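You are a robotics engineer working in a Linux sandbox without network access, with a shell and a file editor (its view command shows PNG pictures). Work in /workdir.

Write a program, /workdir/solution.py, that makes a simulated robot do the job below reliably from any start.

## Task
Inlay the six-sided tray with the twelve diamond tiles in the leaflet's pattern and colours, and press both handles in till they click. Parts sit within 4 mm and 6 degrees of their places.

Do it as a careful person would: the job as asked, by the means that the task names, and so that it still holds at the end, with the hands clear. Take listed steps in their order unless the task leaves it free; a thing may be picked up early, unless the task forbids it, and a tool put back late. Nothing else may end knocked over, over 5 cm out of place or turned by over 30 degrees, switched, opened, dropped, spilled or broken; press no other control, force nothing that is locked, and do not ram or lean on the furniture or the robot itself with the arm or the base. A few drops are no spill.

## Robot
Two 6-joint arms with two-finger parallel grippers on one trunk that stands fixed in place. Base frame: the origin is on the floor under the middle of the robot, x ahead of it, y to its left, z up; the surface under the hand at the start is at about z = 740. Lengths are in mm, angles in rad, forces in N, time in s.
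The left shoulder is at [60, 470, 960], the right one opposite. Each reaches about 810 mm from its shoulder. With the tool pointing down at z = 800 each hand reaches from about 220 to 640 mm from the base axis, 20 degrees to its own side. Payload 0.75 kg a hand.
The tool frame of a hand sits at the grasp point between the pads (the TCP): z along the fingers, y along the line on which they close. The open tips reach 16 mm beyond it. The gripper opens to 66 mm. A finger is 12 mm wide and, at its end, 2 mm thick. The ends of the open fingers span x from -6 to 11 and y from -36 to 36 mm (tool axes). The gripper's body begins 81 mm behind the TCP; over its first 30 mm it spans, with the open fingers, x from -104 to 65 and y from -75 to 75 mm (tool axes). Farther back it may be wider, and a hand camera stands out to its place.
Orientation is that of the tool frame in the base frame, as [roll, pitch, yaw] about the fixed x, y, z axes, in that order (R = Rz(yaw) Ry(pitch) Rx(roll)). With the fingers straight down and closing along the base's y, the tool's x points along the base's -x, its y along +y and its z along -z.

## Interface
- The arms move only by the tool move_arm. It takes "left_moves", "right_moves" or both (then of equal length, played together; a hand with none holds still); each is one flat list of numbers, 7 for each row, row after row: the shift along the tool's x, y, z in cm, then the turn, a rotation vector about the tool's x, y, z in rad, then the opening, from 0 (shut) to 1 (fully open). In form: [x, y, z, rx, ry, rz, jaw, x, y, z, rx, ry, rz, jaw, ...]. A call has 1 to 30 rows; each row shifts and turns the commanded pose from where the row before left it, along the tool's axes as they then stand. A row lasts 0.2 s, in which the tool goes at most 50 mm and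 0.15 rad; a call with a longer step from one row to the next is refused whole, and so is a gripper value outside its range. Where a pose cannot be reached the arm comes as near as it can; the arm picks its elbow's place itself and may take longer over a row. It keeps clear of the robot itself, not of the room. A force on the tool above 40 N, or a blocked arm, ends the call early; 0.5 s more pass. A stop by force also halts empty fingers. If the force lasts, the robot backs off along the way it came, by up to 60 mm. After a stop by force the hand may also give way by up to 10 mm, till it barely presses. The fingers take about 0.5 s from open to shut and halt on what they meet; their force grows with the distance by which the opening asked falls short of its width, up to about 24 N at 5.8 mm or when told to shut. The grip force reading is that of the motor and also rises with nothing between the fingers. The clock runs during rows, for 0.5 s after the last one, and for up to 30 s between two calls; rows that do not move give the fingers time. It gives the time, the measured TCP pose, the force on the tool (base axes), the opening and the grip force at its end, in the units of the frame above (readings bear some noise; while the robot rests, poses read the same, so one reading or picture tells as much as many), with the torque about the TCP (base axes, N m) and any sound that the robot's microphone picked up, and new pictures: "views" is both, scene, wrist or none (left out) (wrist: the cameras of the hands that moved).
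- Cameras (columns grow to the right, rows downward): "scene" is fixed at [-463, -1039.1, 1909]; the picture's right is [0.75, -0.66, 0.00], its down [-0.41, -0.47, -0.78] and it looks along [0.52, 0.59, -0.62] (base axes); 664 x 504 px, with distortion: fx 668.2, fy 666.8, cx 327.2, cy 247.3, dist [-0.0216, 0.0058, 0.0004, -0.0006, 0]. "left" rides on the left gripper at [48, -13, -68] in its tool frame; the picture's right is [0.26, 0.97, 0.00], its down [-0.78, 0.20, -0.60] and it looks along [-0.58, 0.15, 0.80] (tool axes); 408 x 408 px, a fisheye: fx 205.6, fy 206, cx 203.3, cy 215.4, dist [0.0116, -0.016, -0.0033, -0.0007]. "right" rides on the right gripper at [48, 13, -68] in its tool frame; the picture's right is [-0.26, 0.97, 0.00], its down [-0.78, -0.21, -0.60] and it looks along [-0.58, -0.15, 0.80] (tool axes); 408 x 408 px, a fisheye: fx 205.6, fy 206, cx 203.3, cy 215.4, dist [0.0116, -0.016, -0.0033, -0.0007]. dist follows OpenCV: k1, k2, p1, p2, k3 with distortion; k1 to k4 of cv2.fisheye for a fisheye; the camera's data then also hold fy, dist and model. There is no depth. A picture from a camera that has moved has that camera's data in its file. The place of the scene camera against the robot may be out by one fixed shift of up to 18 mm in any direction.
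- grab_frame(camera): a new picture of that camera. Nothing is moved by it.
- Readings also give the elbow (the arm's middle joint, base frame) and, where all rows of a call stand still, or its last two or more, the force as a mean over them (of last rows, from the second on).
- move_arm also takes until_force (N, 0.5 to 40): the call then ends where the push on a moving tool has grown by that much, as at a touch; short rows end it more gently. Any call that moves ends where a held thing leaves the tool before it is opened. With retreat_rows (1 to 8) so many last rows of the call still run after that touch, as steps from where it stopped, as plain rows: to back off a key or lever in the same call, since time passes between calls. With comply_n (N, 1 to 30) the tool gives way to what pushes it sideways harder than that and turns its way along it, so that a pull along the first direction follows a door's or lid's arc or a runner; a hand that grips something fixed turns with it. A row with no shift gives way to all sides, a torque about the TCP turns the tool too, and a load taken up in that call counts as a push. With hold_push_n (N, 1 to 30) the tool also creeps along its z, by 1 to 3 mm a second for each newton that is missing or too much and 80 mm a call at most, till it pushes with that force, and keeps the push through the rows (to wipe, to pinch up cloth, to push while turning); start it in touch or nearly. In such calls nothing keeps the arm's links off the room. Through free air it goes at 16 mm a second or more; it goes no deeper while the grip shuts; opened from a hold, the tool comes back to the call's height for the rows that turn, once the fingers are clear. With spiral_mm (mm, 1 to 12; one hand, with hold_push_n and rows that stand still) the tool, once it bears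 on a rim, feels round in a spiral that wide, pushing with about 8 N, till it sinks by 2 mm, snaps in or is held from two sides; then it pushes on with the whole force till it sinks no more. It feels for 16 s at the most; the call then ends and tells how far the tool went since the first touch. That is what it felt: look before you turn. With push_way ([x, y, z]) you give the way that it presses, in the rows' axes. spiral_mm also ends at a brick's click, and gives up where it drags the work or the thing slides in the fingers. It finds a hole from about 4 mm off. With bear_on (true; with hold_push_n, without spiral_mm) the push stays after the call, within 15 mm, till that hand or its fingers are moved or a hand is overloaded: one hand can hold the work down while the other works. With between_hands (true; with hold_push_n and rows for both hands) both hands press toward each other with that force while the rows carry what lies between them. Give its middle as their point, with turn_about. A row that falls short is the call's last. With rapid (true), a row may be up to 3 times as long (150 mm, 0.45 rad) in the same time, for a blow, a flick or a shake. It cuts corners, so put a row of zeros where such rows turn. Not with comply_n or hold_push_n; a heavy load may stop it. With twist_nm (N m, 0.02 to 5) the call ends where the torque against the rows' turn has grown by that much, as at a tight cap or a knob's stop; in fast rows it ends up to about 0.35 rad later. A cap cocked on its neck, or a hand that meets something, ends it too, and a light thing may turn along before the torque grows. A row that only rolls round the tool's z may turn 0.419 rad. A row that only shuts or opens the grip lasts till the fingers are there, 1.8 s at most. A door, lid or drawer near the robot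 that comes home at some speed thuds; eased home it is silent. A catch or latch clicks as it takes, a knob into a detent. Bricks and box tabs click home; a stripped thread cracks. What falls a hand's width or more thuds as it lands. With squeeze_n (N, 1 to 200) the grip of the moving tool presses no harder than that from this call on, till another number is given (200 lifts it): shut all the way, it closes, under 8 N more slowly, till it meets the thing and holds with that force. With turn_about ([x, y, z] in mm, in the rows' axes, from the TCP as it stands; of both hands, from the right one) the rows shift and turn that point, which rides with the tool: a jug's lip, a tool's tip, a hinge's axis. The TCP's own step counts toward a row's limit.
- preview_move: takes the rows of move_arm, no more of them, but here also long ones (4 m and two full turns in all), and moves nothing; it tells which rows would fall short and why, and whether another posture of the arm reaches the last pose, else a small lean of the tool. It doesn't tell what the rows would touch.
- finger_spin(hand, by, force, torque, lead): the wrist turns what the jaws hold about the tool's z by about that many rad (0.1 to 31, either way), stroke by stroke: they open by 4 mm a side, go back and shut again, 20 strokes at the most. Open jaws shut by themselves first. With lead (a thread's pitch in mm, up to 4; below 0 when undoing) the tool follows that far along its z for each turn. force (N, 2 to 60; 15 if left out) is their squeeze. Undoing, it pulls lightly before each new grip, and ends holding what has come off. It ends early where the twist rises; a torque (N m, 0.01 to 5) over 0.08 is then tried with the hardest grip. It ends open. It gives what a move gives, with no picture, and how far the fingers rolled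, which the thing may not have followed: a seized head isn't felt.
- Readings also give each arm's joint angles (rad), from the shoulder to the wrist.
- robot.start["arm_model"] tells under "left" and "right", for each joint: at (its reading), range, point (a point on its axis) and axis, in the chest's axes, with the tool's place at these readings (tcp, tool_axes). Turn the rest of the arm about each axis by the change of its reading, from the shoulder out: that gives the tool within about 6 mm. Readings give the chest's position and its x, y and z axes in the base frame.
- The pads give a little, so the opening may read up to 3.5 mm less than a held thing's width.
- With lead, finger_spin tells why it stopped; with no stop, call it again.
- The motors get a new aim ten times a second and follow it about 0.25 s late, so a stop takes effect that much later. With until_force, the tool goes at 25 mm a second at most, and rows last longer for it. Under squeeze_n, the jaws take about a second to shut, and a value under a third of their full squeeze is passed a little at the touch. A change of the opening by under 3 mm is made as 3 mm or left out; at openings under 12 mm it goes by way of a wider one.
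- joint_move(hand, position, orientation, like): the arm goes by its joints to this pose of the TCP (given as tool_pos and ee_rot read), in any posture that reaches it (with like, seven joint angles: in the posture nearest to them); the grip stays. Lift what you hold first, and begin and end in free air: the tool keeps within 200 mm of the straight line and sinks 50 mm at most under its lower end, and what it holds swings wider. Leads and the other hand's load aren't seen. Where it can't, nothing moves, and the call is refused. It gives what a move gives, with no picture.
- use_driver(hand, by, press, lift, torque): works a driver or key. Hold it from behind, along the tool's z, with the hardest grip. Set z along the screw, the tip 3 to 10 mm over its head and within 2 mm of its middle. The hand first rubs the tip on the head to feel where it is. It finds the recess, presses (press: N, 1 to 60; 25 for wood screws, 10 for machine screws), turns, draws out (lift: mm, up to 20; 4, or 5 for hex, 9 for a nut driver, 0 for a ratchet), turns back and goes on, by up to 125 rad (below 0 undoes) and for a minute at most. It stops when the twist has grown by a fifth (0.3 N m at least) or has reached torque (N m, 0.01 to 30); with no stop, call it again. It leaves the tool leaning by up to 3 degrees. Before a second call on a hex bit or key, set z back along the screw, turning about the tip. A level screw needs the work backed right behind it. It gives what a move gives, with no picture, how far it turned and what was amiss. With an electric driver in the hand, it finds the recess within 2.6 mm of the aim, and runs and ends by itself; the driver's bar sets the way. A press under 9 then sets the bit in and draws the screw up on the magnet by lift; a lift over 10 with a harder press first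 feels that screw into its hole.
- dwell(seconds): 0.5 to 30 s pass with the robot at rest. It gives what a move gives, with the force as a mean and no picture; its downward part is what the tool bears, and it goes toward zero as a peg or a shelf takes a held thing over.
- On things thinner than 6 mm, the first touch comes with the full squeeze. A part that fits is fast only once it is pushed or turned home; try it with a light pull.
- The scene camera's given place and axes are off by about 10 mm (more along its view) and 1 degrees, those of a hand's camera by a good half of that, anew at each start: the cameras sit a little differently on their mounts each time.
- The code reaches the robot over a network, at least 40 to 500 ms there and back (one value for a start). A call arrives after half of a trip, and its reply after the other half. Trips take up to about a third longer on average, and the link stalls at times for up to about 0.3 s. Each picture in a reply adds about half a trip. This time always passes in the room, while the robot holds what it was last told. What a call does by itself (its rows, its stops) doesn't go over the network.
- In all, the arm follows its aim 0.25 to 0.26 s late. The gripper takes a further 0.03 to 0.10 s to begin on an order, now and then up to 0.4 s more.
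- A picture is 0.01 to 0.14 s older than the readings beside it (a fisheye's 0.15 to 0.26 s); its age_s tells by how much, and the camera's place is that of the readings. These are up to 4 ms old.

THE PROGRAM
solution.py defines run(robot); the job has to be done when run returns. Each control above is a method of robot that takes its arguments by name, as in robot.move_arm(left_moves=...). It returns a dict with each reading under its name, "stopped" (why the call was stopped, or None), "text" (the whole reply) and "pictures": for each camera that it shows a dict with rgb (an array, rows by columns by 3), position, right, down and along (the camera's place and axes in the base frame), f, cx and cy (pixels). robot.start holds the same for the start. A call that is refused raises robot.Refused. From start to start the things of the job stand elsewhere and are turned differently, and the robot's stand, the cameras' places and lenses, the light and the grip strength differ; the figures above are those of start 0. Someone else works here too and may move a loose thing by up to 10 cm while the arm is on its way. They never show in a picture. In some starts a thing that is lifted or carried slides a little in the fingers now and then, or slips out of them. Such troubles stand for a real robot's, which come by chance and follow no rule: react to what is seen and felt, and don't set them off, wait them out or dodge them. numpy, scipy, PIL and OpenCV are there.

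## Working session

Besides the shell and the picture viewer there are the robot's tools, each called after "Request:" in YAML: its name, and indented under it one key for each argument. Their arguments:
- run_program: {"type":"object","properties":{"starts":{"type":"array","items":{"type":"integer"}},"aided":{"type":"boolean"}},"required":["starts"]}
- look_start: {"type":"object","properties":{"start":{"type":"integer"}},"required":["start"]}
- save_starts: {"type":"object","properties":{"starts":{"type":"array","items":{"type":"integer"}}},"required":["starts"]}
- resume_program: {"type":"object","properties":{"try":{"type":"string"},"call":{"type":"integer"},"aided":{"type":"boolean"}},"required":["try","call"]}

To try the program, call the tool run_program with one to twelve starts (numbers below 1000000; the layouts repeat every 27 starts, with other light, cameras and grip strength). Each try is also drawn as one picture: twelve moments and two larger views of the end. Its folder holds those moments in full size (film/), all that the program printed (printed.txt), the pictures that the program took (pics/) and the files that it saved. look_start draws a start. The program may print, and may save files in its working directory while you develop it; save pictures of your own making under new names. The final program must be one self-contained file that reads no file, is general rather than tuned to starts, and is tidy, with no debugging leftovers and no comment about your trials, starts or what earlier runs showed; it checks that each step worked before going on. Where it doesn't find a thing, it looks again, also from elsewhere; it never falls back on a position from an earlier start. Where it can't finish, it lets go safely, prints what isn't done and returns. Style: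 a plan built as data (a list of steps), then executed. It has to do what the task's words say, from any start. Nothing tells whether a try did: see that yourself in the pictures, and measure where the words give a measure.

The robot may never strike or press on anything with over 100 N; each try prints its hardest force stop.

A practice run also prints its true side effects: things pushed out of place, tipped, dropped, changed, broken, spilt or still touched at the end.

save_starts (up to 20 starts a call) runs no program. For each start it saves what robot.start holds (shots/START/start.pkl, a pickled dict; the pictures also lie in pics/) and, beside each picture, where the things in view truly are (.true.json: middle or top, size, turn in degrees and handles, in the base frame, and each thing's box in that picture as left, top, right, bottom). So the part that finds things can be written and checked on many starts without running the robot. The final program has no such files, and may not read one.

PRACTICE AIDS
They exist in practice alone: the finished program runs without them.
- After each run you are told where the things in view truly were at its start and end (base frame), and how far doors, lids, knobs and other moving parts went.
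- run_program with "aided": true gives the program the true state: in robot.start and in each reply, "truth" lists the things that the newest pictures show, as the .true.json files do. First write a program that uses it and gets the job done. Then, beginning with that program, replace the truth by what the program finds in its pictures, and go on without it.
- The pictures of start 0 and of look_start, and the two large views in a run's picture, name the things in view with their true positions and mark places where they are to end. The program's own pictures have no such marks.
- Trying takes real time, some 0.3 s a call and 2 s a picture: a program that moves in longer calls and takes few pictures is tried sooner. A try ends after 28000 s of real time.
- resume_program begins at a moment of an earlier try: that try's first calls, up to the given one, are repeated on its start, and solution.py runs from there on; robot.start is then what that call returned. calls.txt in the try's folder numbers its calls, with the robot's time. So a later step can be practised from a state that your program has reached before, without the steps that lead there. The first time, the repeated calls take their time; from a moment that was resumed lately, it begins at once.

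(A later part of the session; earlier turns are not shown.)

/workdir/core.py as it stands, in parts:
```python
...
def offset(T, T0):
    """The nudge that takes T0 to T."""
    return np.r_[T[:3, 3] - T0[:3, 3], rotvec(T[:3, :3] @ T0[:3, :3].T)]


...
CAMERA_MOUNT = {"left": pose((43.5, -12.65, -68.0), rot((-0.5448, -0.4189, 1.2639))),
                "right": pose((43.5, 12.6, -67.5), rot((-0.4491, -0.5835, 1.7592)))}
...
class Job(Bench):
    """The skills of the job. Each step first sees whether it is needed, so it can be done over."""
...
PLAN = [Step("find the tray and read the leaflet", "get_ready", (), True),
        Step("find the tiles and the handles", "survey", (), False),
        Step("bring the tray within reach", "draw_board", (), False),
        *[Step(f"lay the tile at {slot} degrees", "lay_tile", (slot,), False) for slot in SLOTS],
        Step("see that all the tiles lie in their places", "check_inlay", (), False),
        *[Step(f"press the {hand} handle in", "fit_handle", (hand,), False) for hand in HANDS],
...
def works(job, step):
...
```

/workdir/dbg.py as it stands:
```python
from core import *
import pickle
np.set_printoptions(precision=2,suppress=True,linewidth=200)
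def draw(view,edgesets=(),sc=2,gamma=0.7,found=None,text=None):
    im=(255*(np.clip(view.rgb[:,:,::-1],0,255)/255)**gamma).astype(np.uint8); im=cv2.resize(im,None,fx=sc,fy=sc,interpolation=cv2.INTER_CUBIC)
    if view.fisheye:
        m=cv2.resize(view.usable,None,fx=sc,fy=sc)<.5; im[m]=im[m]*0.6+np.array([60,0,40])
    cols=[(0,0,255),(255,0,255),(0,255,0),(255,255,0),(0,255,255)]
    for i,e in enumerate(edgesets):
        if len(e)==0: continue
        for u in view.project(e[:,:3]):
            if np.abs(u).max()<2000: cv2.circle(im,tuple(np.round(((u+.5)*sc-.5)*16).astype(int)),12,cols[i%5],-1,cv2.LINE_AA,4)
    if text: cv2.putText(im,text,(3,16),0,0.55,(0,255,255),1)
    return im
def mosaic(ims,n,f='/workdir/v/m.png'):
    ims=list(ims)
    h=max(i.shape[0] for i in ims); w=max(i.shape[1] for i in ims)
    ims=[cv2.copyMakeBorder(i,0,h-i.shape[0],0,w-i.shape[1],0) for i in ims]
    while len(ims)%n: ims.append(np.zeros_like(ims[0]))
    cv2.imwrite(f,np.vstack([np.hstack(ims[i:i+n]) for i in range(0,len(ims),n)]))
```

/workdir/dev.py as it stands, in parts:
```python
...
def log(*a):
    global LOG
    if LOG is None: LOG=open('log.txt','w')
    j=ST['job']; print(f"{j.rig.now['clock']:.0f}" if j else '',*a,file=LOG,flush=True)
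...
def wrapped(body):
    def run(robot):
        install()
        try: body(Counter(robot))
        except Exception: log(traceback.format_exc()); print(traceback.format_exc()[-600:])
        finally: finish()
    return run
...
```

```bash
cd /workdir && sed -n 1,56p src/g_bench.py; cat src/d_vision.py
```

```text
# ---------------------------------------------------------------- the work place

LEAST_ROOM = 0.08                   # joint room that a planned pose has to leave
# Points of the board's left half (and, mirrored, of its right half) to look at, and from how far.
FAR_OUTLOOKS = [(-40, 290, 310), (150, 310, 290), (0, 60, 290)]
NEAR_OUTLOOKS = [(-110, 200, 210), (-110, 400, 210), (40, 420, 210), (190, 400, 210), (120, 220, 210), (0, 50, 200)]


def backed(T, distance):
    """The hand drawn back as nearly upward as the plane of its fingers allows."""
    return shifted(T, distance * unit(UP - T[2, 1] * T[:3, 1]))


class Bench:
    """What is known of the board and the things on it, and the means to look at them."""

    def __init__(self, robot):
        self.rig = Rig(robot)
        self.arms, self.things = self.rig.arms, []
        self.leaflet = self.scheme = None

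    @property
    def board(self):
        return self.rig.tray @ pose((-TRAY_ON_BOARD, 0, 0))

    def lying(self, *without):
        """The things that no hand holds."""
        return [thing for thing in self.things if thing not in without and not thing.held]

    def relief(self, *without):
        faces = [face for thing in self.lying(*without) for face in thing.faces()]
        faces += fixture_faces(self.board, self.rig.tray)
        return Relief(faces + ([] if self.leaflet is None else leaflet_faces(self.leaflet)))

    def solids_near(self, place, reach, *without):
        return [solid for thing in self.lying(*without) if np.linalg.norm(thing.place - place) < reach
                for solid in thing.solids()]

    def hiding(self, thing, place):
        """The solids that may hide a part of a thing at this place."""
        by_tray = np.linalg.norm(place - self.rig.tray[:3, 3]) < 220
        return self.solids_near(place, 130, thing) + [placed(solid, self.rig.tray) for solid in TRAY_SOLIDS if by_tray]

    def at_home(self, home):
        return next((thing for thing in self.things if thing.home == home), None)

    def slot_near(self, tile, shift, turn):
        """The free slot of its colour that a tile is this near to; an inner one counts once it is walled in."""
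        for slot in SLOTS:
            if (self.scheme[lie_of(slot)] == tile.stuff and self.at_home(slot) in (None, tile)
                    and np.less(apart(twin_near(tile.kept, slot_pose(slot)), slot_pose(slot)), (shift, turn)).all()
                    and (is_outer(slot) or all(self.at_home(other) for other in neighbours_of(slot)[:2]))):
                return slot
        return None

# ---------------------------------------------------------------- pictures and edge fitting


class View:
    """A picture from a hand's fisheye camera, with the best known pose of that camera."""

    def __init__(self, picture):
        self.rgb = np.asarray(picture["rgb"], np.float32)
        self.focal = np.array([picture["f"], picture.get("fy", picture["f"])])
        self.centre = np.array([picture["cx"], picture["cy"]])
        self.dist = np.asarray(picture["dist"], float)
        rows, cols = np.indices(self.rgb.shape[:2])
        self.lit = (np.hypot(cols - self.centre[0], rows - self.centre[1]) < 214).astype(np.float32)
        self.T, self.usable, self.maps = np.eye(4), self.lit.copy(), {}

    def project(self, points, T=None):
        T = self.T if T is None else T
        c, k = (np.asarray(points, float) - T[:3, 3]) @ T[:3, :3], self.dist
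        r = np.hypot(c[..., 0], c[..., 1]) + 1e-9
        t = np.arctan2(r, c[..., 2])
        s = np.minimum(t, 1.3) ** 2
        xy = c[..., :2] * (t * (1 + s * (k[0] + s * (k[1] + s * (k[2] + s * k[3])))) / r)[..., None]
        return xy * self.focal + self.centre

    def sample(self, uv, image=None):
        uv = np.asarray(uv, np.float32)
        grid = uv.reshape(len(uv), -1, 2)
        values = cv2.remap(self.rgb if image is None else image, grid, None, cv2.INTER_LINEAR)
        return values.reshape(uv.shape[:-1] + values.shape[2:])

    def cover(self, points, T=None, grow=1):
        """Leaves out the part of the picture that the hull of these points takes up."""
        a, b = np.triu_indices(len(points), 1)
        mask = np.zeros(self.usable.shape, np.uint8)
        uv = self.project(np.vstack([points, (points[a] + points[b]) / 2]), T)
        cv2.fillConvexPoly(mask, cv2.convexHull(np.round(uv).astype(np.int32)), 1)
        self.usable[cv2.dilate(mask, np.ones((3, 3), np.uint8), iterations=grow) > 0] = 0

    def sees(self, uv):
        return self.sample(uv, self.usable) > 0.99

    def tints(self):
        """Red and blue against green, and green itself, as logarithms."""
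        light = np.log(cv2.GaussianBlur(self.rgb, (0, 0), 0.6) + 6)
        return light[..., 0] - light[..., 1], light[..., 2] - light[..., 1], light[..., 1]

    def evidence(self, stuff):
        """For each pixel: 1 where it looks like this stuff, -1 where not, 0 where it is hidden."""
        if stuff not in self.maps:
            self.maps[stuff] = likeness(self, stuff).astype(np.float32) * 2 - 1
        return self.maps[stuff] * self.usable

    def evidence_at(self, stuff, points):
        return self.sample(self.project(points), self.evidence(stuff))


def ramp(x, low, high):
    return np.clip((x - low) / (high - low), 0, 1)


def board_tint(views):
    """The tint of the board's wood in one camera's pictures: the measure for all other colours."""
    tints = np.vstack([np.stack(view.tints(), -1)[(view.usable > 0) & (view.rgb.max(2) < 245)] for view in views])
    tint = np.array([0.2, -0.38])
    for reach in (0.2, 0.12, 0.07, 0.05):
        tint = np.median(tints[(np.linalg.norm(tints[:, :2] - tint, axis=1) < reach) & (tints[:, 2] > 4.2), :2], 0)
    return tint


def likeness(view, stuff):
    red, blue, light = view.tints()
    red, blue, burnt = red - view.arm.tint[0], blue - view.arm.tint[1], ramp(view.rgb.max(2), 240, 250)
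    if stuff == "blue":
        return ramp(blue - red, 0.7, 0.88)
    if stuff == "green":
        return ramp(-red - blue, 0.13, 0.24) * ramp(-red, 0.12, 0.22) * (1 - ramp(view.rgb[..., 0], 225, 245))
    if stuff == "cream":
        plain = ramp(blue - red, 0.17, 0.27) * ramp(blue - red, 0.5, 0.42) * ramp(np.abs(red + blue - 0.04), 0.15, 0.09)
        return plain + burnt * (ramp(blue, 0.09, 0.16) * ramp(blue, 0.44, 0.36) - plain)
    if stuff == "walnut":
        return ramp(red + 0.65 * blue, 0.05, 0.11) * ramp(red, -0.16, -0.08)
    brass = (ramp(-blue, 0.1, 0.3) * ramp(red, -0.26, -0.16)).astype(np.float32)
    disc = cv2.getStructuringElement(cv2.MORPH_ELLIPSE, (15, 15))
    gleam = ramp(cv2.morphologyEx(light, cv2.MORPH_TOPHAT, disc), 0.08, 0.22)
    return np.maximum(brass, gleam * cv2.dilate(cv2.blur(brass, (3, 3)), disc[2:-2, 2:-2]) * ramp(red, -0.3, -0.24))


def agreement(views, stuff, points):
    """The mean evidence at sets of points (one set a row), summed over the views."""
    return sum(view.evidence_at(stuff, points).mean(1) for view in views)


def scattered(poses, sizes, rng):
    """Poses nudged at random; sizes are in mm and degrees, along the base's axes."""
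    d, poses = rng.normal(size=(len(poses), 6)) * sizes, poses.copy()
    poses[:, :3, 3] += d[:, :3]
    poses[:, :3, :3] = Rotation.from_rotvec(d[:, 3:] * DEG).as_matrix() @ poses[:, :3, :3]
    return poses


def search(rate, starts, sizes, count=300, rounds=10, settle=None):
    """The best pose, and its rating, that a shrinking random search finds from these starts."""
    rng, poses, sizes = np.random.default_rng(0), np.array(starts), np.array(sizes, float)
    for k in range(rounds):
        poses = np.vstack([poses, scattered(poses[np.arange(count) % len(poses)], sizes * 0.75 ** k, rng)])
        poses = settle(poses) if settle else poses
        rating = rate(poses)
        order = np.argsort(-rating)[:max(3, count // (8 + 4 * k))]
        poses = poses[order]
    return poses[0], float(rating[order[0]])


def seeds(views, stuff, centre, half, blur, least, spacing, most=8):
    """Places, on the level of the centre, around which the views show much of this stuff."""
    x, y = np.meshgrid(*(np.arange(-h, h + 1, 3.0) for h in half), indexing="ij")
    points = np.stack([x, y, 0 * x], -1) + centre
    total, weight = 0, 1e-3
    for view in views:
        uv = view.project(points)
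        near = (200 / np.linalg.norm(points - view.T[:3, 3], axis=2)) ** 3
        total = total + near * view.sample(uv, view.evidence(stuff) + view.usable) / 2
        weight = weight + near * view.sample(uv, view.usable)
    amount, found = cv2.GaussianBlur(total / weight, (0, 0), blur / 3), []
    while len(found) < most and amount.max() > least:
        found.append(points[np.unravel_index(amount.argmax(), amount.shape)])
        amount[np.linalg.norm(points - found[-1], axis=2) < spacing] = 0
    return found


TONES = np.array([[0.58, 0.58, 0.58], [0.8, 0.8, -1.6], [0, 0, 0]])         # a step goes to lighter or to yellower


def shown_edges(view, edges, solids=()):
    """The rows of an edge table (base frame) that the view should show."""
    eye = view.T[:3, 3]
    to_eye = unit(eye - edges[:, POINT])
    facing = (to_eye * edges[:, WALL]).sum(1)
    keep = np.where(edges[:, FACING] > 0, facing > 0.3, (facing < -0.02) | (edges[:, FACING] == 0))
    keep &= view.sees(view.project(edges[:, POINT]))
    edges = edges[keep]
    return edges[~blocked(eye, edges[:, POINT] + 0.3 * UP, solids)] if len(edges) else edges


def find_steps(view, edges, reach, judge=None):
    """Looks across each edge sample, up to reach pixels, for the step that it should make.

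    judge(view, edges, inner, outer) rates a step by the pixels just inside and outside it.
    Gives the places found, the edges' normals in the picture, and a weight for each.
    """
    p = edges[:, POINT]
    uv = view.project(p)
    along = unit(view.project(p + 0.1 * edges[:, ALONG]) - uv)
    normal = np.c_[along[:, 1], -along[:, 0]]
    normal *= np.sign(((view.project(p + 0.1 * edges[:, OUT]) - uv) * normal).sum(1))[:, None]
    s = np.arange(-round(2 * reach) - 6, round(2 * reach) + 7) / 2
    line = uv[:, None] + s[None, :, None] * normal[:, None]
    profile = sum(view.sample(line + k * along[:, None]) for k in (-1, 0, 1)) / 3
    slope = (profile[:, 4:] + 2 * profile[:, 3:-1] - 2 * profile[:, 1:-3] - profile[:, :-4])[:, 3:-3] / 4
    s, clear = s[5:-5], view.sees(line)
    clear = clear[:, 1:-9] & clear[:, 9:-1]
    step = edges[:, STEP, None, None]
    strength = np.linalg.norm(np.where(step != 0, np.maximum(step * slope @ TONES.T, 0), slope), axis=2)
    score = np.sqrt(strength / (profile[:, 5:-5].mean(2) + 40)) * np.exp(-0.7 * (s / reach) ** 2) * clear
    if judge:
        score = score * judge(view, edges, line[:, 1:-9], line[:, 9:-1])
    peak = (strength[:, 1:-1] >= strength[:, :-2]) & (strength[:, 1:-1] > strength[:, 2:])
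    score = score[:, 1:-1] * peak
    rows, best = np.arange(len(p)), score.argmax(1)
    a, b, c = (strength[rows, best + k] for k in range(3))
    where = s[best + 1] + 0.25 * np.clip((a - c) / np.minimum(a - 2 * b + c, -1e-6), -1, 1)
    weight = np.clip((score[rows, best] - 0.08) / 0.2, 0, 1) * (b > 3)
    return uv + where[:, None] * normal, normal, weight


def sensitivity(view, points, normal, pivot):
    """Pixels along each normal for a nudge of the points about the pivot."""
    uv = view.project(points)
    g = np.stack([((view.project(points + 0.05 * e) - uv) * normal).sum(1) / 0.05 for e in np.eye(3)], 1)
    return uv, np.c_[g, np.cross(points - pivot, g)]


def spread(shift, turn, T=np.eye(4)):
    """Information matrix of a pose known to shift (mm) and turn (degrees) along the axes of T."""
    axes = np.kron(np.eye(2), T[:3, :3])
    return axes @ np.diag(1 / np.r_[np.ones(3) * shift, np.ones(3) * turn * DEG] ** 2) @ axes.T


class Fit:
    """A fitted pose: T, its information, and how many edge samples were sought and met."""

    def __init__(self, T, info, sought, met):
        self.T, self.info, self.sought, self.met = T, info, sought, met
        self.share, self.merit = met / max(sought, 1), met - 0.6 * sought


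def fit_edges(views, edges, T, info, reaches, solids=(), judge=None, start=None):
    """Moves a body from its expected pose T (information info) till its edges lie on those seen.

    edges is the body's edge table, or gives it for the eye's place in the body's frame.
    """
    expected, T = T, T if start is None else start
    for reach in reaches:
        found = []
        for view in views:
            rows = edges(apply(inv(T), view.T[:3, 3])) if callable(edges) else edges
            rows = shown_edges(view, moved_edges(rows, T), solids(T) if callable(solids) else solids)
            if len(rows):
                uv, normal, weight = find_steps(view, rows, reach, judge)
                found.append((view, apply(inv(T), rows[:, POINT]), uv, normal, weight))
        for scale in np.maximum(np.array([0.6, 0.35, 0.2, 0.15]) * reach, 0.45):
            total, pull = info.copy(), info @ offset(expected, T)
            sought, met = 0, 0
            for view, local, uv, normal, weight in found:
                now, J = sensitivity(view, apply(T, local), normal, T[:3, 3])
                miss = ((uv - now) * normal).sum(1)
                w = weight / (1 + (miss / scale) ** 2) ** 2 / (1.0 + 0.25 * scale ** 2)
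                total += J.T @ (J * w[:, None])
                pull += J.T @ (w * miss)
                good = (weight > 0.2) & (np.abs(miss) < 0.9)
                sought, met = sought + len(w), met + int(good.sum())
            T = nudged(T, np.linalg.solve(total, pull))
    return Fit(T, total, sought, met)
```

```bash
cd /workdir && ls runs/048_start228/pics | head -50 | tr '\n' ' '; echo; head -c 2500 runs/048_start228/calls.txt; cat mont.py; cat devsolution.py | head -70
```

```text
000_left.json 000_left.png 000_right.json 000_right.png 000_scene.json 000_scene.png 003_left.json 003_left.png 006_left.json 006_left.png 008_left.json 008_left.png 009_right.json 009_right.png 012_right.json 012_right.png 016_right.json 016_right.png 019_right.json 019_right.png 021_right.json 021_right.png 025_left.json 025_left.png 028_left.json 028_left.png 031_left.json 031_left.png 033_left.json 033_left.png 036_left.json 036_left.png 040_right.json 040_right.png 043_right.json 043_right.png 045_right.json 045_right.png 049_right.json 049_right.png 051_right.json 051_right.png 054_right.json 054_right.png 056_right.json 056_right.png 059_right.json 059_right.png 061_right.json 061_right.png 
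1 1.6 s joint_move
2 3.6 s joint_move
3 4.5 s move_arm
4 7.3 s move_arm
5 8.2 s move_arm
6 10.5 s move_arm
7 11.3 s move_arm
8 12.7 s move_arm
9 15.5 s move_arm
10 16.3 s move_arm
11 20.0 s move_arm
12 22.3 s move_arm
13 23.2 s move_arm
14 26.3 s move_arm
15 27.1 s move_arm
16 29.9 s move_arm
17 30.8 s move_arm
18 34.6 s move_arm
19 39.1 s move_arm
20 39.9 s move_arm
21 43.0 s move_arm
22 43.8 s move_arm
23 47.6 s move_arm
24 48.4 s move_arm
25 51.0 s move_arm
26 51.9 s move_arm
27 55.2 s move_arm
28 56.0 s move_arm
29 60.2 s move_arm
30 63.5 s move_arm
31 64.3 s move_arm
32 67.2 s move_arm
33 68.0 s move_arm
34 71.6 s move_arm
35 72.4 s move_arm
36 78.1 s move_arm
37 79.0 s move_arm
38 81.3 s move_arm
39 82.2 s move_arm
40 86.5 s move_arm
41 87.3 s move_arm
42 90.0 s move_arm
43 90.9 s move_arm
44 94.5 s move_arm
45 95.3 s move_arm
46 98.0 s move_arm
47 98.9 s move_arm
48 102.5 s move_arm
49 103.4 s move_arm
50 105.8 s move_arm
51 106.6 s move_arm
52 112.1 s move_arm
53 113.0 s move_arm
54 115.3 s move_arm
55 116.2 s move_arm
56 122.0 s move_arm
57 122.9 s move_arm
58 125.2 s move_arm
59 126.1 s move_arm
60 131.1 s move_arm
61 132.0 s move_arm
62 134.3 s move_arm
63 135.1 s move_arm
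64 140.9 s move_arm
65 141.7 s move_arm
66 144.1 s move_arm
67 144.9 s move_arm
68 150.1 s move_arm
69 150.9 s move_arm
70 153.3 s move_arm
71 154.1 s move_arm
72 157.9 s move_arm
73 158.8 s move_arm
74 161.1 s move_arm
75 162.0 s move_arm
76 168.2 s move_arm
77 169.0 s move_arm
78 171.4 s move_arm
79 172.2 s move_arm
80 178.9 s move_arm
81 179.8 s move_arm
82 182.1 s move_arm
83 183.0 s move_arm
84 189.1 s move_arm
85 190.0 s move_arm
86 192.7 s move_arm
87 193.6 s move_arm
88 196.5 s move_arm
89 197.4 s move_arm
90 200.1 s move_arm
91 201.0 s move_arm
92 203.7 s move_arm
93 204.5 s move_arm
94 207.3 s move_arm
95 208.1 s move_arm
96 212.3 s move_arm
97 215.9 s move_arm
98 216.8 s move_arm
99 219.6 s move_arm
100 220.4 s move_arm
101 223.2 s move_arm
102 224.0 s move_arm
103 226.9 s move_arm
104 227.8 s move_arm
105 230.5 s move_arm
106 231.4 s move_arm
107 234.3 s move_arm
108 235.2 s move_arm
109 242.1 s move_arm
110 243.0 s move_arm
111 245.7 s move_arm
112 246.6 s move_arm
113 250.1 s move_arm
114 251.0 s move_arm
115 253.3 s move_arm
116 254.2 s move_arm
117 259.5 s move_arm
118 262.2 s move_arm
119 263.1 s move_arm
120 265.4 s move_arm
121 266.2 s move_arm
122 271.1 s move_arm
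123 271.9 s move_arm
124 274.3 s move_arm
125 275.1 s move_arm
126 280.1 s move_arm
127 280.9 import sys,pickle,numpy as np,cv2
def load(s): return pickle.load(open(f'shots/{s}/start.pkl','rb'))
if __name__=='__main__':
    cam=sys.argv[1]; ss=[int(a) for a in sys.argv[3:]]
    ims=[]
    for s in ss:
        im=load(s)['pictures'][cam]['rgb'][:,:,::-1].copy()
        cv2.putText(im,str(s),(5,25),0,0.9,(0,255,255),2); ims.append(im)
    n=int(sys.argv[2])
    h=max(i.shape[0] for i in ims); w=max(i.shape[1] for i in ims)
    ims=[cv2.copyMakeBorder(i,0,h-i.shape[0],0,w-i.shape[1],0) for i in ims]
    while len(ims)%n: ims.append(np.zeros_like(ims[0]))
    cv2.imwrite('v/m.png',np.vstack([np.hstack(ims[i:i+n]) for i in range(0,len(ims),n)]))
import sys; sys.path.insert(0,'/workdir')
from dev import *
run=wrapped(full)
```

```bash
cd /workdir && cat dev.py | head -150; cat > mp.py <<'E'
import sys,glob,cv2,numpy as np
# mp.py run cols pic...
run=sys.argv[1]; n=int(sys.argv[2]); ims=[]
for k in sys.argv[3:]:
    fs=glob.glob(f'runs/{run}/pics/{int(k):03d}_[lr]*.png')
    for f in fs:
        im=cv2.imread(f); cv2.putText(im,f.split('/')[-1][:-4],(5,20),0,0.6,(0,255,255),2); ims.append(im)
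while len(ims)%n: ims.append(np.zeros_like(ims[0]))
cv2.imwrite('v/m.png',np.vstack([np.hstack(ims[i:i+n]) for i in range(0,len(ims),n)]))
E
ls runs/048_start228/pics | wc -l; ls runs/048_start228/pics | tail -3;  ls runs/048_start224/pics | wc -l; ls runs/048_start224/pics | sort -n | tail -3; python mp.py 048_start228 4 3 6 8 9 12 16 31 33 36 40 43 45
```

```text
"""dev harness: traces calls, saves views"""
import sys,os,pickle,time,traceback,functools,types
import core
from core import *
import dbg
LOG=None; ST=dict(n=0,views=[],job=None,truth={})
def log(*a):
    global LOG
    if LOG is None: LOG=open('log.txt','w')
    j=ST['job']; print(f"{j.rig.now['clock']:.0f}" if j else '',*a,file=LOG,flush=True)
core.log=log
def fp(T): return f"({T[0,3]:.1f},{T[1,3]:.1f},{T[2,3]:.1f} y{yaw_of(T)/DEG:.1f} t{math.acos(min(1,abs(T[2,2])))/DEG:.1f})"
def fmt(x):
    if isinstance(x,Thing): return f"{x.stuff}{fp(x.T)}"
    if isinstance(x,Arm): return x.hand[0].upper()
    if isinstance(x,Carry):
        H=x.thing.T@x.grip.T; return f"<{x.cost:.2f} {fmt(x.thing)} {fmt(x.arm)} w{x.grip.width:.0f}/{x.grip.opening} c{x.grip.cost:.2f} tool-tilt{math.acos(-H[2,2])/DEG:.0f} ->{fp(x.goal)}>"
    if isinstance(x,Fit): return f"fit{fp(x.T)} {x.met}/{x.sought}"
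    if isinstance(x,View): return f"view{getattr(x,'n','')}"
    if isinstance(x,np.ndarray): return fp(x) if x.shape==(4,4) else str(np.round(x,1).tolist()) if x.size<13 else 'arr'
    if isinstance(x,(list,tuple)): return '['+' '.join(fmt(y) for y in x[:6])+']'
    if isinstance(x,(float,np.floating)): return f'{x:.2f}'
    if isinstance(x,(Bench,Rig,Ways,Relief,dict)): return ''
    return str(x)
DEPTH=[0]
def trace(owner,name,enter=False,args=True):
    f=getattr(owner,name)
    @functools.wraps(f)
    def g(*a,**k):
        s=' '.join(fmt(x) for x in a) if args else ''
        if enter: log(' '*DEPTH[0]+'>',name,s)
        DEPTH[0]+=1; t=time.process_time()
        try: r=f(*a,**k)
        except Exception as e:
            DEPTH[0]-=1; log(' '*DEPTH[0]+'!',name,repr(e)); raise
        DEPTH[0]-=1; t=time.process_time()-t
        if not enter or r is not None: log(' '*DEPTH[0]+'<',name,'' if enter else s,'=',fmt(r),f'[{t:.1f}s]' if t>1 else '')
        return r
    setattr(owner,name,g)
def install(verbose=True):
    look=Arm.look
    def look2(self):
        v=look(self); v.n=ST['n']; ST['n']+=1; v.truth=self.rig.now.get('truth'); v.drawn=[]; ST['views'].append(v)
        if len(ST['views'])>8: ST['views'][-9]=pack(ST['views'][-9])
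        return v
    Arm.look=look2
    fe=core.fit_edges
    def fe2(views,edges,T,info,reaches,solids=(),judge=None,start=None):
        f=fe(views,edges,T,info,reaches,solids,judge,start); v=views[0]
        if hasattr(v,'drawn'):
            rows=edges(apply(inv(f.T),v.T[:3,3])) if callable(edges) else edges
            rows=shown_edges(v,moved_edges(rows,f.T),solids(f.T) if callable(solids) else solids)
            v.drawn.append((v.project(rows[:,:3]) if len(rows) else np.zeros((0,2)),f.met,f.sought,'tray' if edges is TRAY_EDGES else 'thing'))
        return f
    core.fit_edges=fe2
    ft=core.fit_tray
    def ft2(rig,view,solids,starts=()):
        view.tray_args=(rig.tray,rig.sighting(view)[1],np.array([s for s in solids if len(s)==6],np.float32),view.T.copy()); return ft(rig,view,solids,starts)
    core.fit_tray=ft2
    init=Bench.__init__
    def init2(self,robot): init(self,robot); ST['job']=self
    Bench.__init__=init2
    call=Rig.call
    def call2(self,name,**k):
        r=call(self,name,**k)
        if r.get('stopped'): log('STOP',r['stopped'])
        for l in r.get('text','').split('\n'):
            if any(w in l.lower() for w in('snap','click','thud','sound','heard','crack')): log('SOUND',l[:200])
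        return r
    Rig.call=call2
    cg=Bench.check_grip
    def cg2(self,view):
        g=view.arm.grip; ld=view.arm.load; view.grip_args=(ld.stuff,g,np.array([x for x in self.hiding(ld,view.arm.tool()[:3,3]) if len(x)==6],np.float32),view.T.copy()); cg(self,view); d=offset(inv(view.arm.grip),inv(g)); log(' '*DEPTH[0]+' grip',fmt(view),'shift(tool)',d[:3].round(1),'turn',(d[3:]/DEG).round(1),view.drawn[0][1:3],len(view.drawn),max(x[1:3] for x in view.drawn),'w',view.width)
    Bench.check_grip=cg2
    lf=Rig.learn_from
    def lf2(self,view,fit):
        d=offset(fit.T,self.tray); log(' '*DEPTH[0]+' tray',fmt(view),fit.met,fit.sought,d[:3].round(1),(d[3:]/DEG).round(2)); lf(self,view,fit)
    Rig.learn_from=lf2
    rf=Bench.refind
    def rf2(self,thing,view):
        T=thing.T; r=rf(self,thing,view); d=offset(thing.T,T); log(' '*DEPTH[0]+' refind',fmt(view),fmt(thing),r,view.drawn[-1][1:3],d[:3].round(1),(d[3:]/DEG).round(1)); return r
    Bench.refind=rf2
    go=Arm.go
    def go2(self,T,pace=30.0,free=True,via=(),push=(0,0,0)):
        q0,c0,lag0,t0=self.q.copy(),inverse(self.hand,self.command),self.lag.copy(),self.rig.now['clock']; qg=self.solver()(T)
        m=go(self,T,pace,free,via,push)
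        ST.setdefault('lagrec',[]).append(dict(hand=self.hand,free=free,pace=pace,via=len(via),push=np.array(push),q0=q0,c0=c0,qg=qg,q1=self.q.copy(),c1=inverse(self.hand,self.command),way=self.way.copy(),lag=lag0,effort=self.effort.copy(),t0=t0,t1=self.rig.now['clock'],miss=m,load=bool(self.load),F=np.r_[self.reading('wrist_force'),self.reading('moment')]))
        if pace<=10 or not free: log(' '*DEPTH[0]+' go',fmt(self),fp(T),'miss',m[:3].round(1),(m[3:]/DEG).round(1),'F',self.reading('wrist_force'),*(['push',np.round(push,0)] if np.any(push) else []))
        return m
    Arm.go=go2
    for n in('get_ready','survey','study','find_tray','pick','put_down','lay_tile','fetch','start_peg','pegs_of','sweep_peg','press_home','shove','set_tile','draw_board','return_board','review_inlay','fit_handle','clear_away','drag'): trace(Job if n in Job.__dict__ else Bench,n,True,n!='fetch')
    for o,n in((Arm,'set_jaw'),): trace(o,n)
    for o,n in((core,'fit_mount'),(core,'read_leaflet'),(core,'spot_tray'),(Ways,'relay'),(Bench,'locate')): trace(o,n,args=False)
def pack(v):
    if isinstance(v,dict): return v
    f=f'views/{v.n}.npz'; os.makedirs('views',exist_ok=True); np.savez(f,rgb=v.rgb.astype(np.uint8),usable=np.packbits(v.usable>0))
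    return dict(n=v.n,file=os.path.abspath(f),T=v.T,focal=v.focal,centre=v.centre,dist=v.dist,hand=v.arm.hand,tint=v.arm.tint,mount=v.arm.mount,width=v.width,q=v.q,drawn=v.drawn,truth=v.truth,tray=getattr(v,'tray_args',None),grip=getattr(v,'grip_args',None))
def finish():
    out=[pack(v) for v in ST['views']]
    pickle.dump(out,open('views.pkl','wb'))
    j=ST['job']; pickle.dump(ST.get('lagrec',[]),open('lagrec.pkl','wb'))
    for t in j.things:
        if isinstance(t,Tile) and t.home is not None:
            d=offset(twin_near(t.kept,slot_pose(t.home)),slot_pose(t.home)); r=rot_z(-t.home*DEG)@d[:3]; log('FINAL',t.home,t.stuff,'out,side,z',r.round(1),(d[3:]/DEG).round(1))
def truth(j,name='handle'):
    r=j.rig.robot.grab_frame(camera='scene'); T=r.get('truth') or []
    if isinstance(T,dict): T=T.get('things',[])
    log('TRUTH',[(x['name'][:9],x['centre'],x['yaw'],x['tilt']) for x in T if name in x['name'] or 'tray' in x['name']])
def wrapped(body):
    def run(robot):
        install()
        try: body(Counter(robot))
        except Exception: log(traceback.format_exc()); print(traceback.format_exc()[-600:])
        finally: finish()
    return run
class Counter:
    """counts robot calls so that a run can be resumed from a checkpoint"""
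    def __init__(s,r,n=0): s.__dict__.update(r=r,n=n)
    def __getattr__(s,k):
        a=getattr(s.r,k)
        if k in('Refused','start') or not callable(a): return a
        def f(*x,**y):
            s.__dict__['n']+=1; return a(*x,**y)
        return f
def checkpoint(j,name):
    r=j.rig.robot; now=j.rig.now; j.rig.robot=None; j.rig.now=None
    pickle.dump((j,r.n),open(f'cp_{name}.pkl','wb')); j.rig.robot=r; j.rig.now=now; log('CHECKPOINT',name,'call',r.n)
def restore(robot,path):
    j,n=pickle.load(open('/workdir/runs/'+path,'rb')); robot.__dict__['n']=n; j.rig.robot=robot; j.rig.now=robot.start; ST['job']=j; return j

def full(robot,only=None,job=None):
    j=job or Job(robot); und=[]
    for st in PLAN:
        if only and st.skill not in only: continue
        if st.skill in('draw_board','fit_handle') or st.arguments==(30,): checkpoint(j,st.skill+''.join(map(str,st.arguments)))
        if not carry_out(j,st):
            und.append(st.name)
            if st.vital or len(und)>1: break
    print('UNDONE' if und else 'DONE',und); log('UNDONE' if und else 'DONE',und)

def trace_strokes():
    """logs the held handle's peg tips against the holes, and the held tile's height, at each look"""
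    lk=Bench.look
    def lk2(self,arm):
        v=lk(self,arm)
        if arm.load is not None and arm.load.in_tray or isinstance(arm.load,Handle):
            L=inv(self.rig.tray)@arm.load.T
            if isinstance(arm.load,Handle):
                tips=apply(L,PEG_TIPS); holes=np.array([[np.sign(t[0])*HOLE_X,np.sign(t[1])*HOLE_Y,LUG_TOP] for t in tips]); d=tips-holes
3464
996_right.png
998_right.json
998_right.png
1810
2575_right.png
2605_left.json
2605_left.png
```

View /workdir/v/m.png

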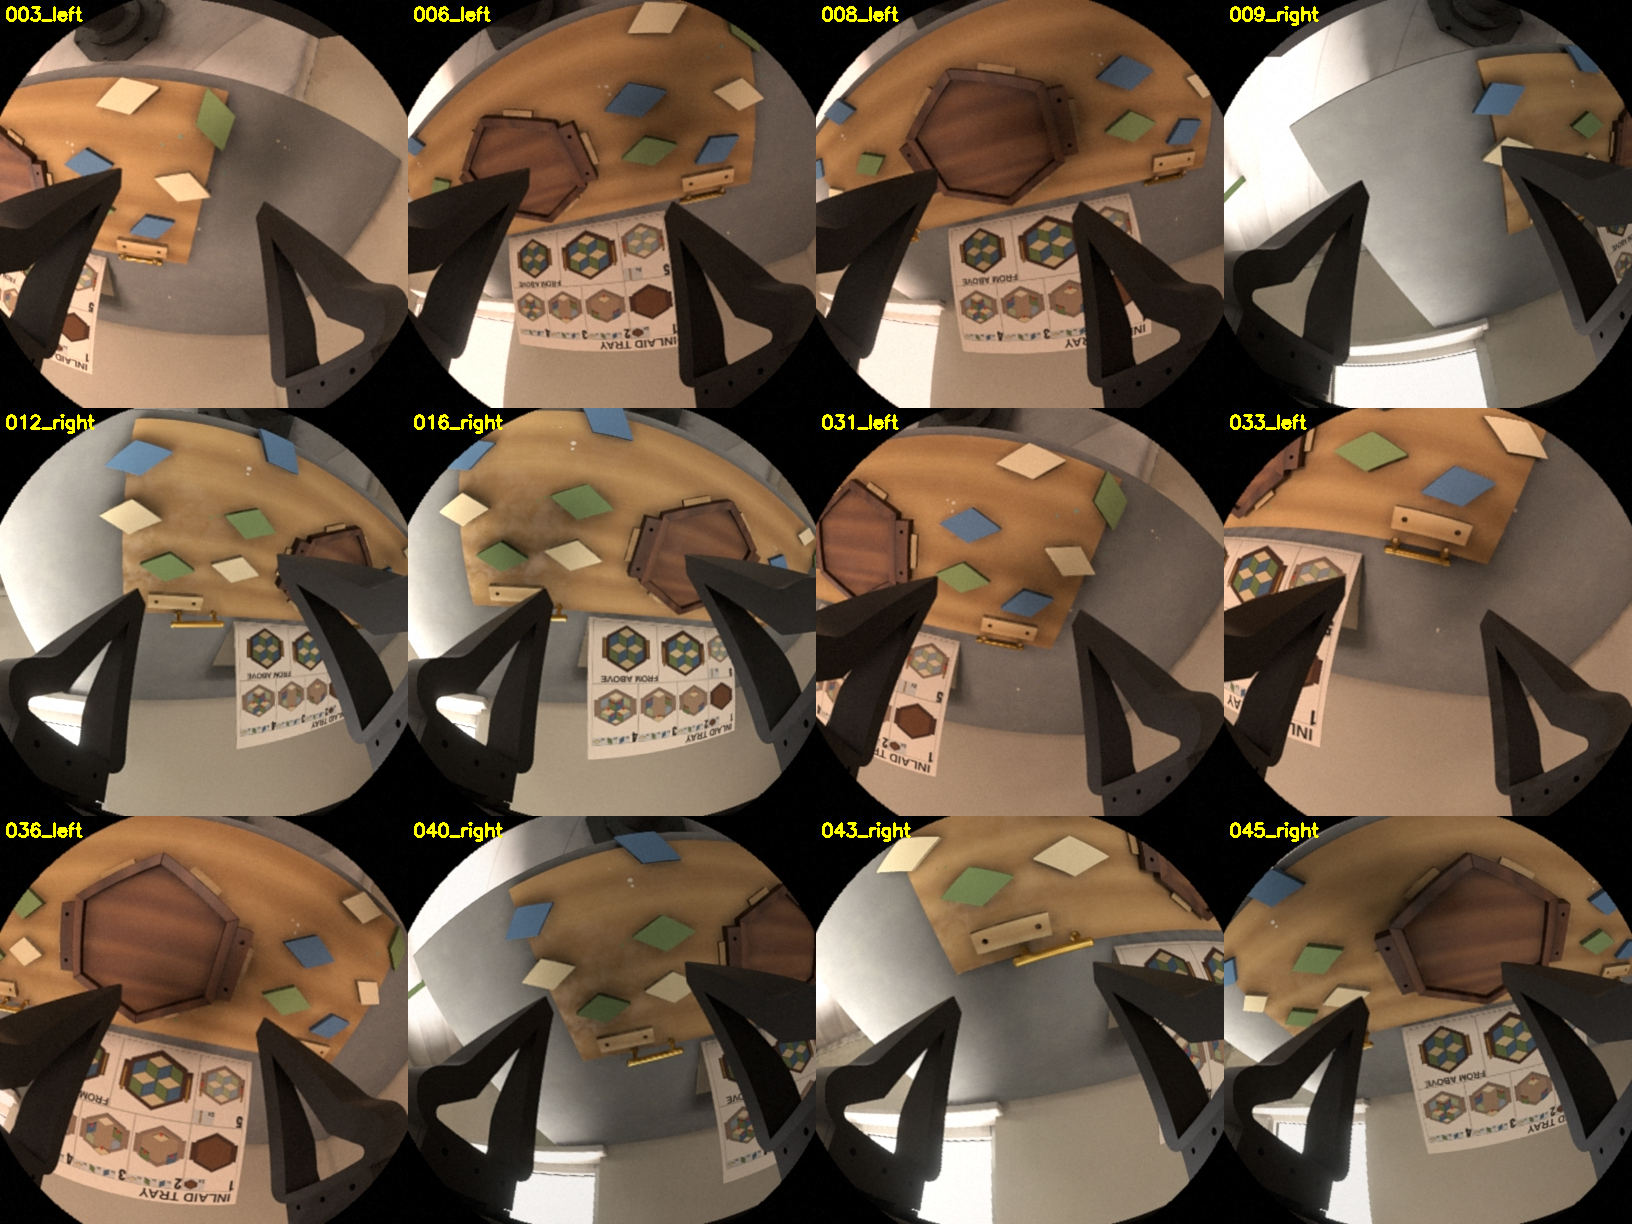

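```bash
cd /workdir && cp core.py final_048.py && cat > solution.py <<'E'
import sys; sys.path.insert(0,'/workdir')
from dev import *
def body(robot):
    j=Job(robot)
    works(j,PLAN[0]); log('tints',[a.tint for a in j.arms]); log('state',np.round(j.rig.state,3).tolist())
    for a in j.arms: log('mount',a.hand,offset(a.mount,CAMERA_MOUNT[a.hand]))
    works(j,PLAN[1]); log('state',np.round(j.rig.state,3).tolist())
run=wrapped(body)
E
cat src/f_find.py | sed -n 1,175p
```

```text
# ---------------------------------------------------------------- finding things


def fit_mount(arm, views):
    """Finds where the camera sits on the hand from the dark outline of the open fingers."""
    nominal, edges = CAMERA_MOUNT[arm.hand], finger_edges(views[0].width)
    for view in views:
        view.T, view.usable = nominal, view.lit
    light = cv2.GaussianBlur(np.log(np.mean([view.rgb.mean(2) for view in views], 0) + 10), (0, 0), 1.5)
    shifts = np.array(list(itertools.product(np.arange(-18, 18.1, 1.5), repeat=3)))
    outside, inside = (view.sample(view.project(edges[::3, POINT] + way * edges[::3, OUT] + shifts[:, None]), light)
                       for way in (2.0, -1.0))
    rating = np.minimum(outside - inside, 0.9).sum(1)
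    best = [shifts[np.argmax(rating - 99 * (shifts[:, 2] != depth))] for depth in np.unique(shifts[:, 2])[::2]]
    fit = max((fit_edges(views, edges, np.eye(4), spread(8, 0.7), (5, 3, 2, 2), start=pose(shift)) for shift in best),
              key=lambda f: f.met)
    arm.mount = inv(fit.T) @ nominal
    for view in views:
        arm.frame(view)
    return fit


def grid_in(outline, step):
    """Points spread over a convex outline."""
    low, high = outline.min(0), outline.max(0)
    points = np.array(list(itertools.product(*(np.arange(a + (b - a) % step / 2, b, step) for a, b in zip(low, high)))))
    return points[(at_height(points, 0.5) @ prism(outline, 0, 1)[:, :3].T + prism(outline, 0, 1)[:, 3]).max(1) < 0]


def ring_of(outline, count):
    return np.vstack([np.linspace(a, b, count, endpoint=False) for a, b in zip(outline, np.roll(outline, -1, 0))])


def best_views(views, place, count):
    """The views that show the surroundings of a place best."""
    around = place + at_height(grid_in(hexagon(50), 20), 0)
    merit = [view.sees(view.project(around)).mean() ** 2 / np.linalg.norm(view.T[:3, 3] - place) for view in views]
    return [views[k] for k in np.argsort(merit)[::-1][:count] if merit[k] > 0]


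TRAY_RIM = at_height(np.vstack([ring_of(hexagon(106), 8)]
                               + [grid_in(rectangle(-50, 50, s * 117, s * 133), 12) for s in (1, -1)]), RIM_TOP)
TRAY_IN = np.vstack([TRAY_RIM, at_height(ring_of(hexagon(60), 3), RIM_TOP)])
TRAY_OUT = at_height(np.array([p for p in ring_of(hexagon(124), 9) if abs(p[1]) < 120]
                              + [(x, s * 147) for x in range(-50, 51, 12) for s in (1, -1)]), RIM_TOP / 2)


def spot_tray(view, centre, half):
    """The tray's rough pose by its dark wood, and how well it matches (0 to 1)."""
    def rate(poses):
        return (agreement([view], "walnut", carried(poses, TRAY_IN))
                - agreement([view], "walnut", carried(poses, TRAY_OUT))) / 2
    places = seeds([view], "walnut", centre + RIM_TOP * UP, half, 55, 0.15, 120, 3) + [centre + RIM_TOP * UP]
    return search(rate, [pose(p - RIM_TOP * UP) for p in places], (25, 25, 3, 1, 1, 5), 400, 12)


def fit_tray(rig, view, solids, guesses=()):
    """Fits the tray in a view, from as many starts as the doubt about it calls for."""
    tray, doubt = rig.tray, rig.sighting(view)[1]
    wide = math.sqrt(doubt[0, 0] + doubt[1, 1])
    pixels = 3 * wide * view.focal[0] / np.linalg.norm(view.T[:3, 3] - tray[:3, 3])
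    reaches = [r for r in (10, 6) if r < 1.6 * pixels] + [4, 2.5, 2]

    def hiding(T):
        return [placed(solid, T) for solid in TRAY_SOLIDS] + [placed(solid, T @ inv(tray)) for solid in solids]

    def best_from(starts):
        return max((fit_edges([view], TRAY_EDGES, tray, np.linalg.inv(doubt), reaches, hiding, start=start)
                    for start in starts), key=lambda fit: fit.merit)
    fit = best_from([tray, *guesses] + [shifted(tray, wide * rot_z(k * 60 * DEG)[0]) for k in range(6) if wide > 4])
    if wide > 4 and fit.share < 0.9:
        nudges = np.random.default_rng(0).multivariate_normal(np.zeros(6), 0.4 * doubt, int(min(6 * wide, 120)))
        fit = best_from([fit.T] + [nudged(tray, nudge) for nudge in nudges])
    return fit


def read_leaflet(views, board):
    """The leaflet's pose, the colour that it gives the tiles of each lie, and how well that matches."""
    spots = at_height(np.vstack([ring_of(TILE_CORNERS * 0.6, 1), [[0, 0]]]), 0)
    points = [drawn(np.vstack([apply(slot_pose(slot), spots) for slot in SLOTS if lie_of(slot) == lie]))
              for lie in LIES]
    schemes = list(itertools.permutations(COLOURS))

    def rate_schemes(poses):
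        shown = {colour: [agreement(views, colour, carried(poses, p)) for p in points] for colour in ("blue", "green")}
        return np.array([sum(3 * shown[colour][scheme.index(colour)] - sum(shown[colour]) for colour in shown)
                         for scheme in schemes]) / (8 * len(views))
    starts = np.array([flat_pose(board[0, 3] + x, board[1, 3] + y, TABLE_TOP, yaw * DEG)
                       for x in range(240, 420, 9) for y in range(-240, 241, 6) for yaw in range(-21, 22, 7)])
    starts = starts[np.argsort(-rate_schemes(starts).max(0))[:30]]
    T, rating = search(lambda poses: rate_schemes(poses).max(0), starts, (5, 4, 1, 0, 0, 4), 300, 8)
    return T, dict(zip(LIES, schemes[rate_schemes(T[None]).argmax()])), rating


# The hand's pose in the thing's frame, the jaws' widths shut and open, a cost, and whether it serves to fit the thing.
Grip = namedtuple("Grip", "T width opening cost fitting", defaults=[True])
WIDE_REACHES = (9, 6, 4, 2.5, 2)


def grip_pose(R, point, way, depth):
    """The hand with axes R whose fingertips' foremost corner lies this deep along way, beyond the point."""
    tips = point + way * (depth - TIP_HALF * abs(R[:, 0] @ way))
    return pose(tips - TIP * R[:, 2], R)


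class Thing:
    """A loose part. One that lies in the tray keeps its pose in the tray's frame."""

    def __init__(self, rig, stuff, T):
        self.rig, self.stuff, self.home, self.in_tray = rig, stuff, None, False
        self.T, self.moves, self.shoves = T, 0, 0

    @property
    def T(self):
        return self.rig.tray @ self.kept if self.in_tray else self.kept

    @T.setter
    def T(self, T):
        local = inv(self.rig.tray) @ T
        self.in_tray = np.linalg.norm(local[:2, 3]) < LUG_OUT
        self.kept = local if self.in_tray else T

    @property
    def place(self):
        return self.T[:3, 3]

    @property
    def held(self):
        return any(arm.load is self for arm in self.rig.arms)

    def trusts(self, fit):
        return fit.share >= self.LEAST_SHARE and fit.met >= self.LEAST_MET

    def shows(self, view, T):
        """Whether the view has the thing's colour at this pose."""
        return agreement([view], self.stuff, apply(T, self.INSIDE)[None])[0] > -0.3

    def refit(self, view, solids):
        return self.fit([view], self.T, spread(4, 4), WIDE_REACHES, solids)

    def on_table(self):
        return (apply(self.T, self.POINTS)[:, 2] - self.RADII).min() < (TABLE_TOP + BOARD_TOP) / 2

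    def rests(self, relief):
        return lambda poses: relief.rested(poses, self.POINTS, self.RADII)


def tile_grips():
    """Grips across either pair of a tile's sides."""
    grips = []
    for heading, lean, along in itertools.product((30, -30, 150, 210), range(-20, 36, 5), (0, 8, -8)):
        point = along * rot_z(heading * DEG)[:, 0]
        T = grip_pose(tool_axes(heading * DEG, lean * DEG), point, -UP, 5.5 + abs(lean) / 30)
        cost = 0.3 * (lean / 30) ** 2 + 0.1 * (lean < 0) + abs(along) / 20
        grips += [Grip(T, TILE_WIDTH, opening, cost + (60 - opening) / 20) for opening in (60, 54)]
    return grips


class Tile(Thing):
    POINTS, RADII = at_height(np.vstack([ring_of(TILE_CORNERS, 14), grid_in(TILE_CORNERS, 8)]), -TILE_THICK), 0.0
    INSIDE = at_height(np.vstack([ring_of(TILE_CORNERS * 0.85, 6), ring_of(TILE_CORNERS * 0.45, 2)]), 0)
    OUTSIDE = at_height(ring_of(TILE_CORNERS * 1.22, 8), 0)
    LYING, SEEDS = raised(np.eye(4), TILE_THICK), (12, 0.3, 55)
    LEAST_MET, LEAST_SHARE, SURE_SHARE, COLOUR_WEIGHT = 34, 0.76, 0.85, 40
    SLIP = (6, 1, 5, 3, 14, 3)              # how it may shift and turn in the fingers, in tool axes
    GRIPS, CROSSING_COST = tile_grips(), 0

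    def __str__(self):
        return f"{self.stuff} tile"

    def parts(self):
        return [apply(self.T, np.vstack([at_height(TILE_CORNERS, z) for z in (0, -TILE_THICK)]))]

    def faces(self):
```

Request:
run_program:
  starts: [228]

```text
start 228: the program ran to its end; ended at 258 s after 116 calls; force stops 0; side effects: none; picture: runs/049_start228/film.png
truly, at the start (base frame, mm): cream diamond tile middle [326.0, 369.0, 761.0], turned -71.0 degrees; cream diamond tile middle [526.0, -157.0, 761.0], turned -95.0 degrees; cream diamond tile middle [455.0, 469.0, 761.0], turned -100.0 degrees; cream diamond tile middle [452.0, -342.0, 761.0], turned 88.0 degrees; green diamond tile middle [438.0, -157.0, 761.0], turned -95.0 degrees; green diamond tile middle [526.0, 307.0, 761.0], turned -88.0 degrees; green diamond tile middle [536.0, -277.0, 761.0], turned -93.0 degrees; green diamond tile middle [343.0, 495.0, 761.0], turned -155.0 degrees; blue diamond tile middle [549.0, 423.0, 761.0], turned 116.0 degrees; blue diamond tile middle [309.0, -149.0, 761.0], turned 59.0 degrees; blue diamond tile middle [438.0, 307.0, 761.0], turned -86.0 degrees; blue diamond tile middle [363.0, -340.0, 761.0], turned -76.0 degrees; brass handle middle [656.0, 398.0, 756.0], turned 0.0 degrees; brass handle middle [637.0, -209.0, 778.0], turned 3.0 degrees; six-sided tray middle [495.0, 75.0, 765.0], turned -90.0 degrees; inlay carrying board middle [475.0, 75.0, 753.0], turned -90.0 degrees
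truly, at the end (base frame, mm): cream diamond tile middle [326.0, 369.0, 761.0], turned -71.0 degrees; cream diamond tile middle [526.0, -157.0, 761.0], turned -95.0 degrees; cream diamond tile middle [455.0, 469.0, 761.0], turned -100.0 degrees; cream diamond tile middle [452.0, -342.0, 761.0], turned 88.0 degrees; green diamond tile middle [438.0, -157.0, 761.0], turned -95.0 degrees; green diamond tile middle [526.0, 307.0, 761.0], turned -88.0 degrees; green diamond tile middle [536.0, -277.0, 761.0], turned -93.0 degrees; green diamond tile middle [343.0, 495.0, 761.0], turned -155.0 degrees; blue diamond tile middle [549.0, 423.0, 761.0], turned 116.0 degrees; blue diamond tile middle [309.0, -149.0, 761.0], turned 59.0 degrees; blue diamond tile middle [438.0, 307.0, 761.0], turned -86.0 degrees; blue diamond tile middle [363.0, -340.0, 761.0], turned -76.0 degrees; brass handle middle [656.0, 398.0, 756.0], turned 0.0 degrees; brass handle middle [637.0, -209.0, 778.0], turned 3.0 degrees; inlay carrying board middle [475.0, 75.0, 753.0], turned -90.0 degrees; six-sided tray middle [495.0, 75.0, 765.0], turned -90.0 degrees
find the tiles and the handles: not found: blue tile, blue tile, cream tile, cream tile
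```

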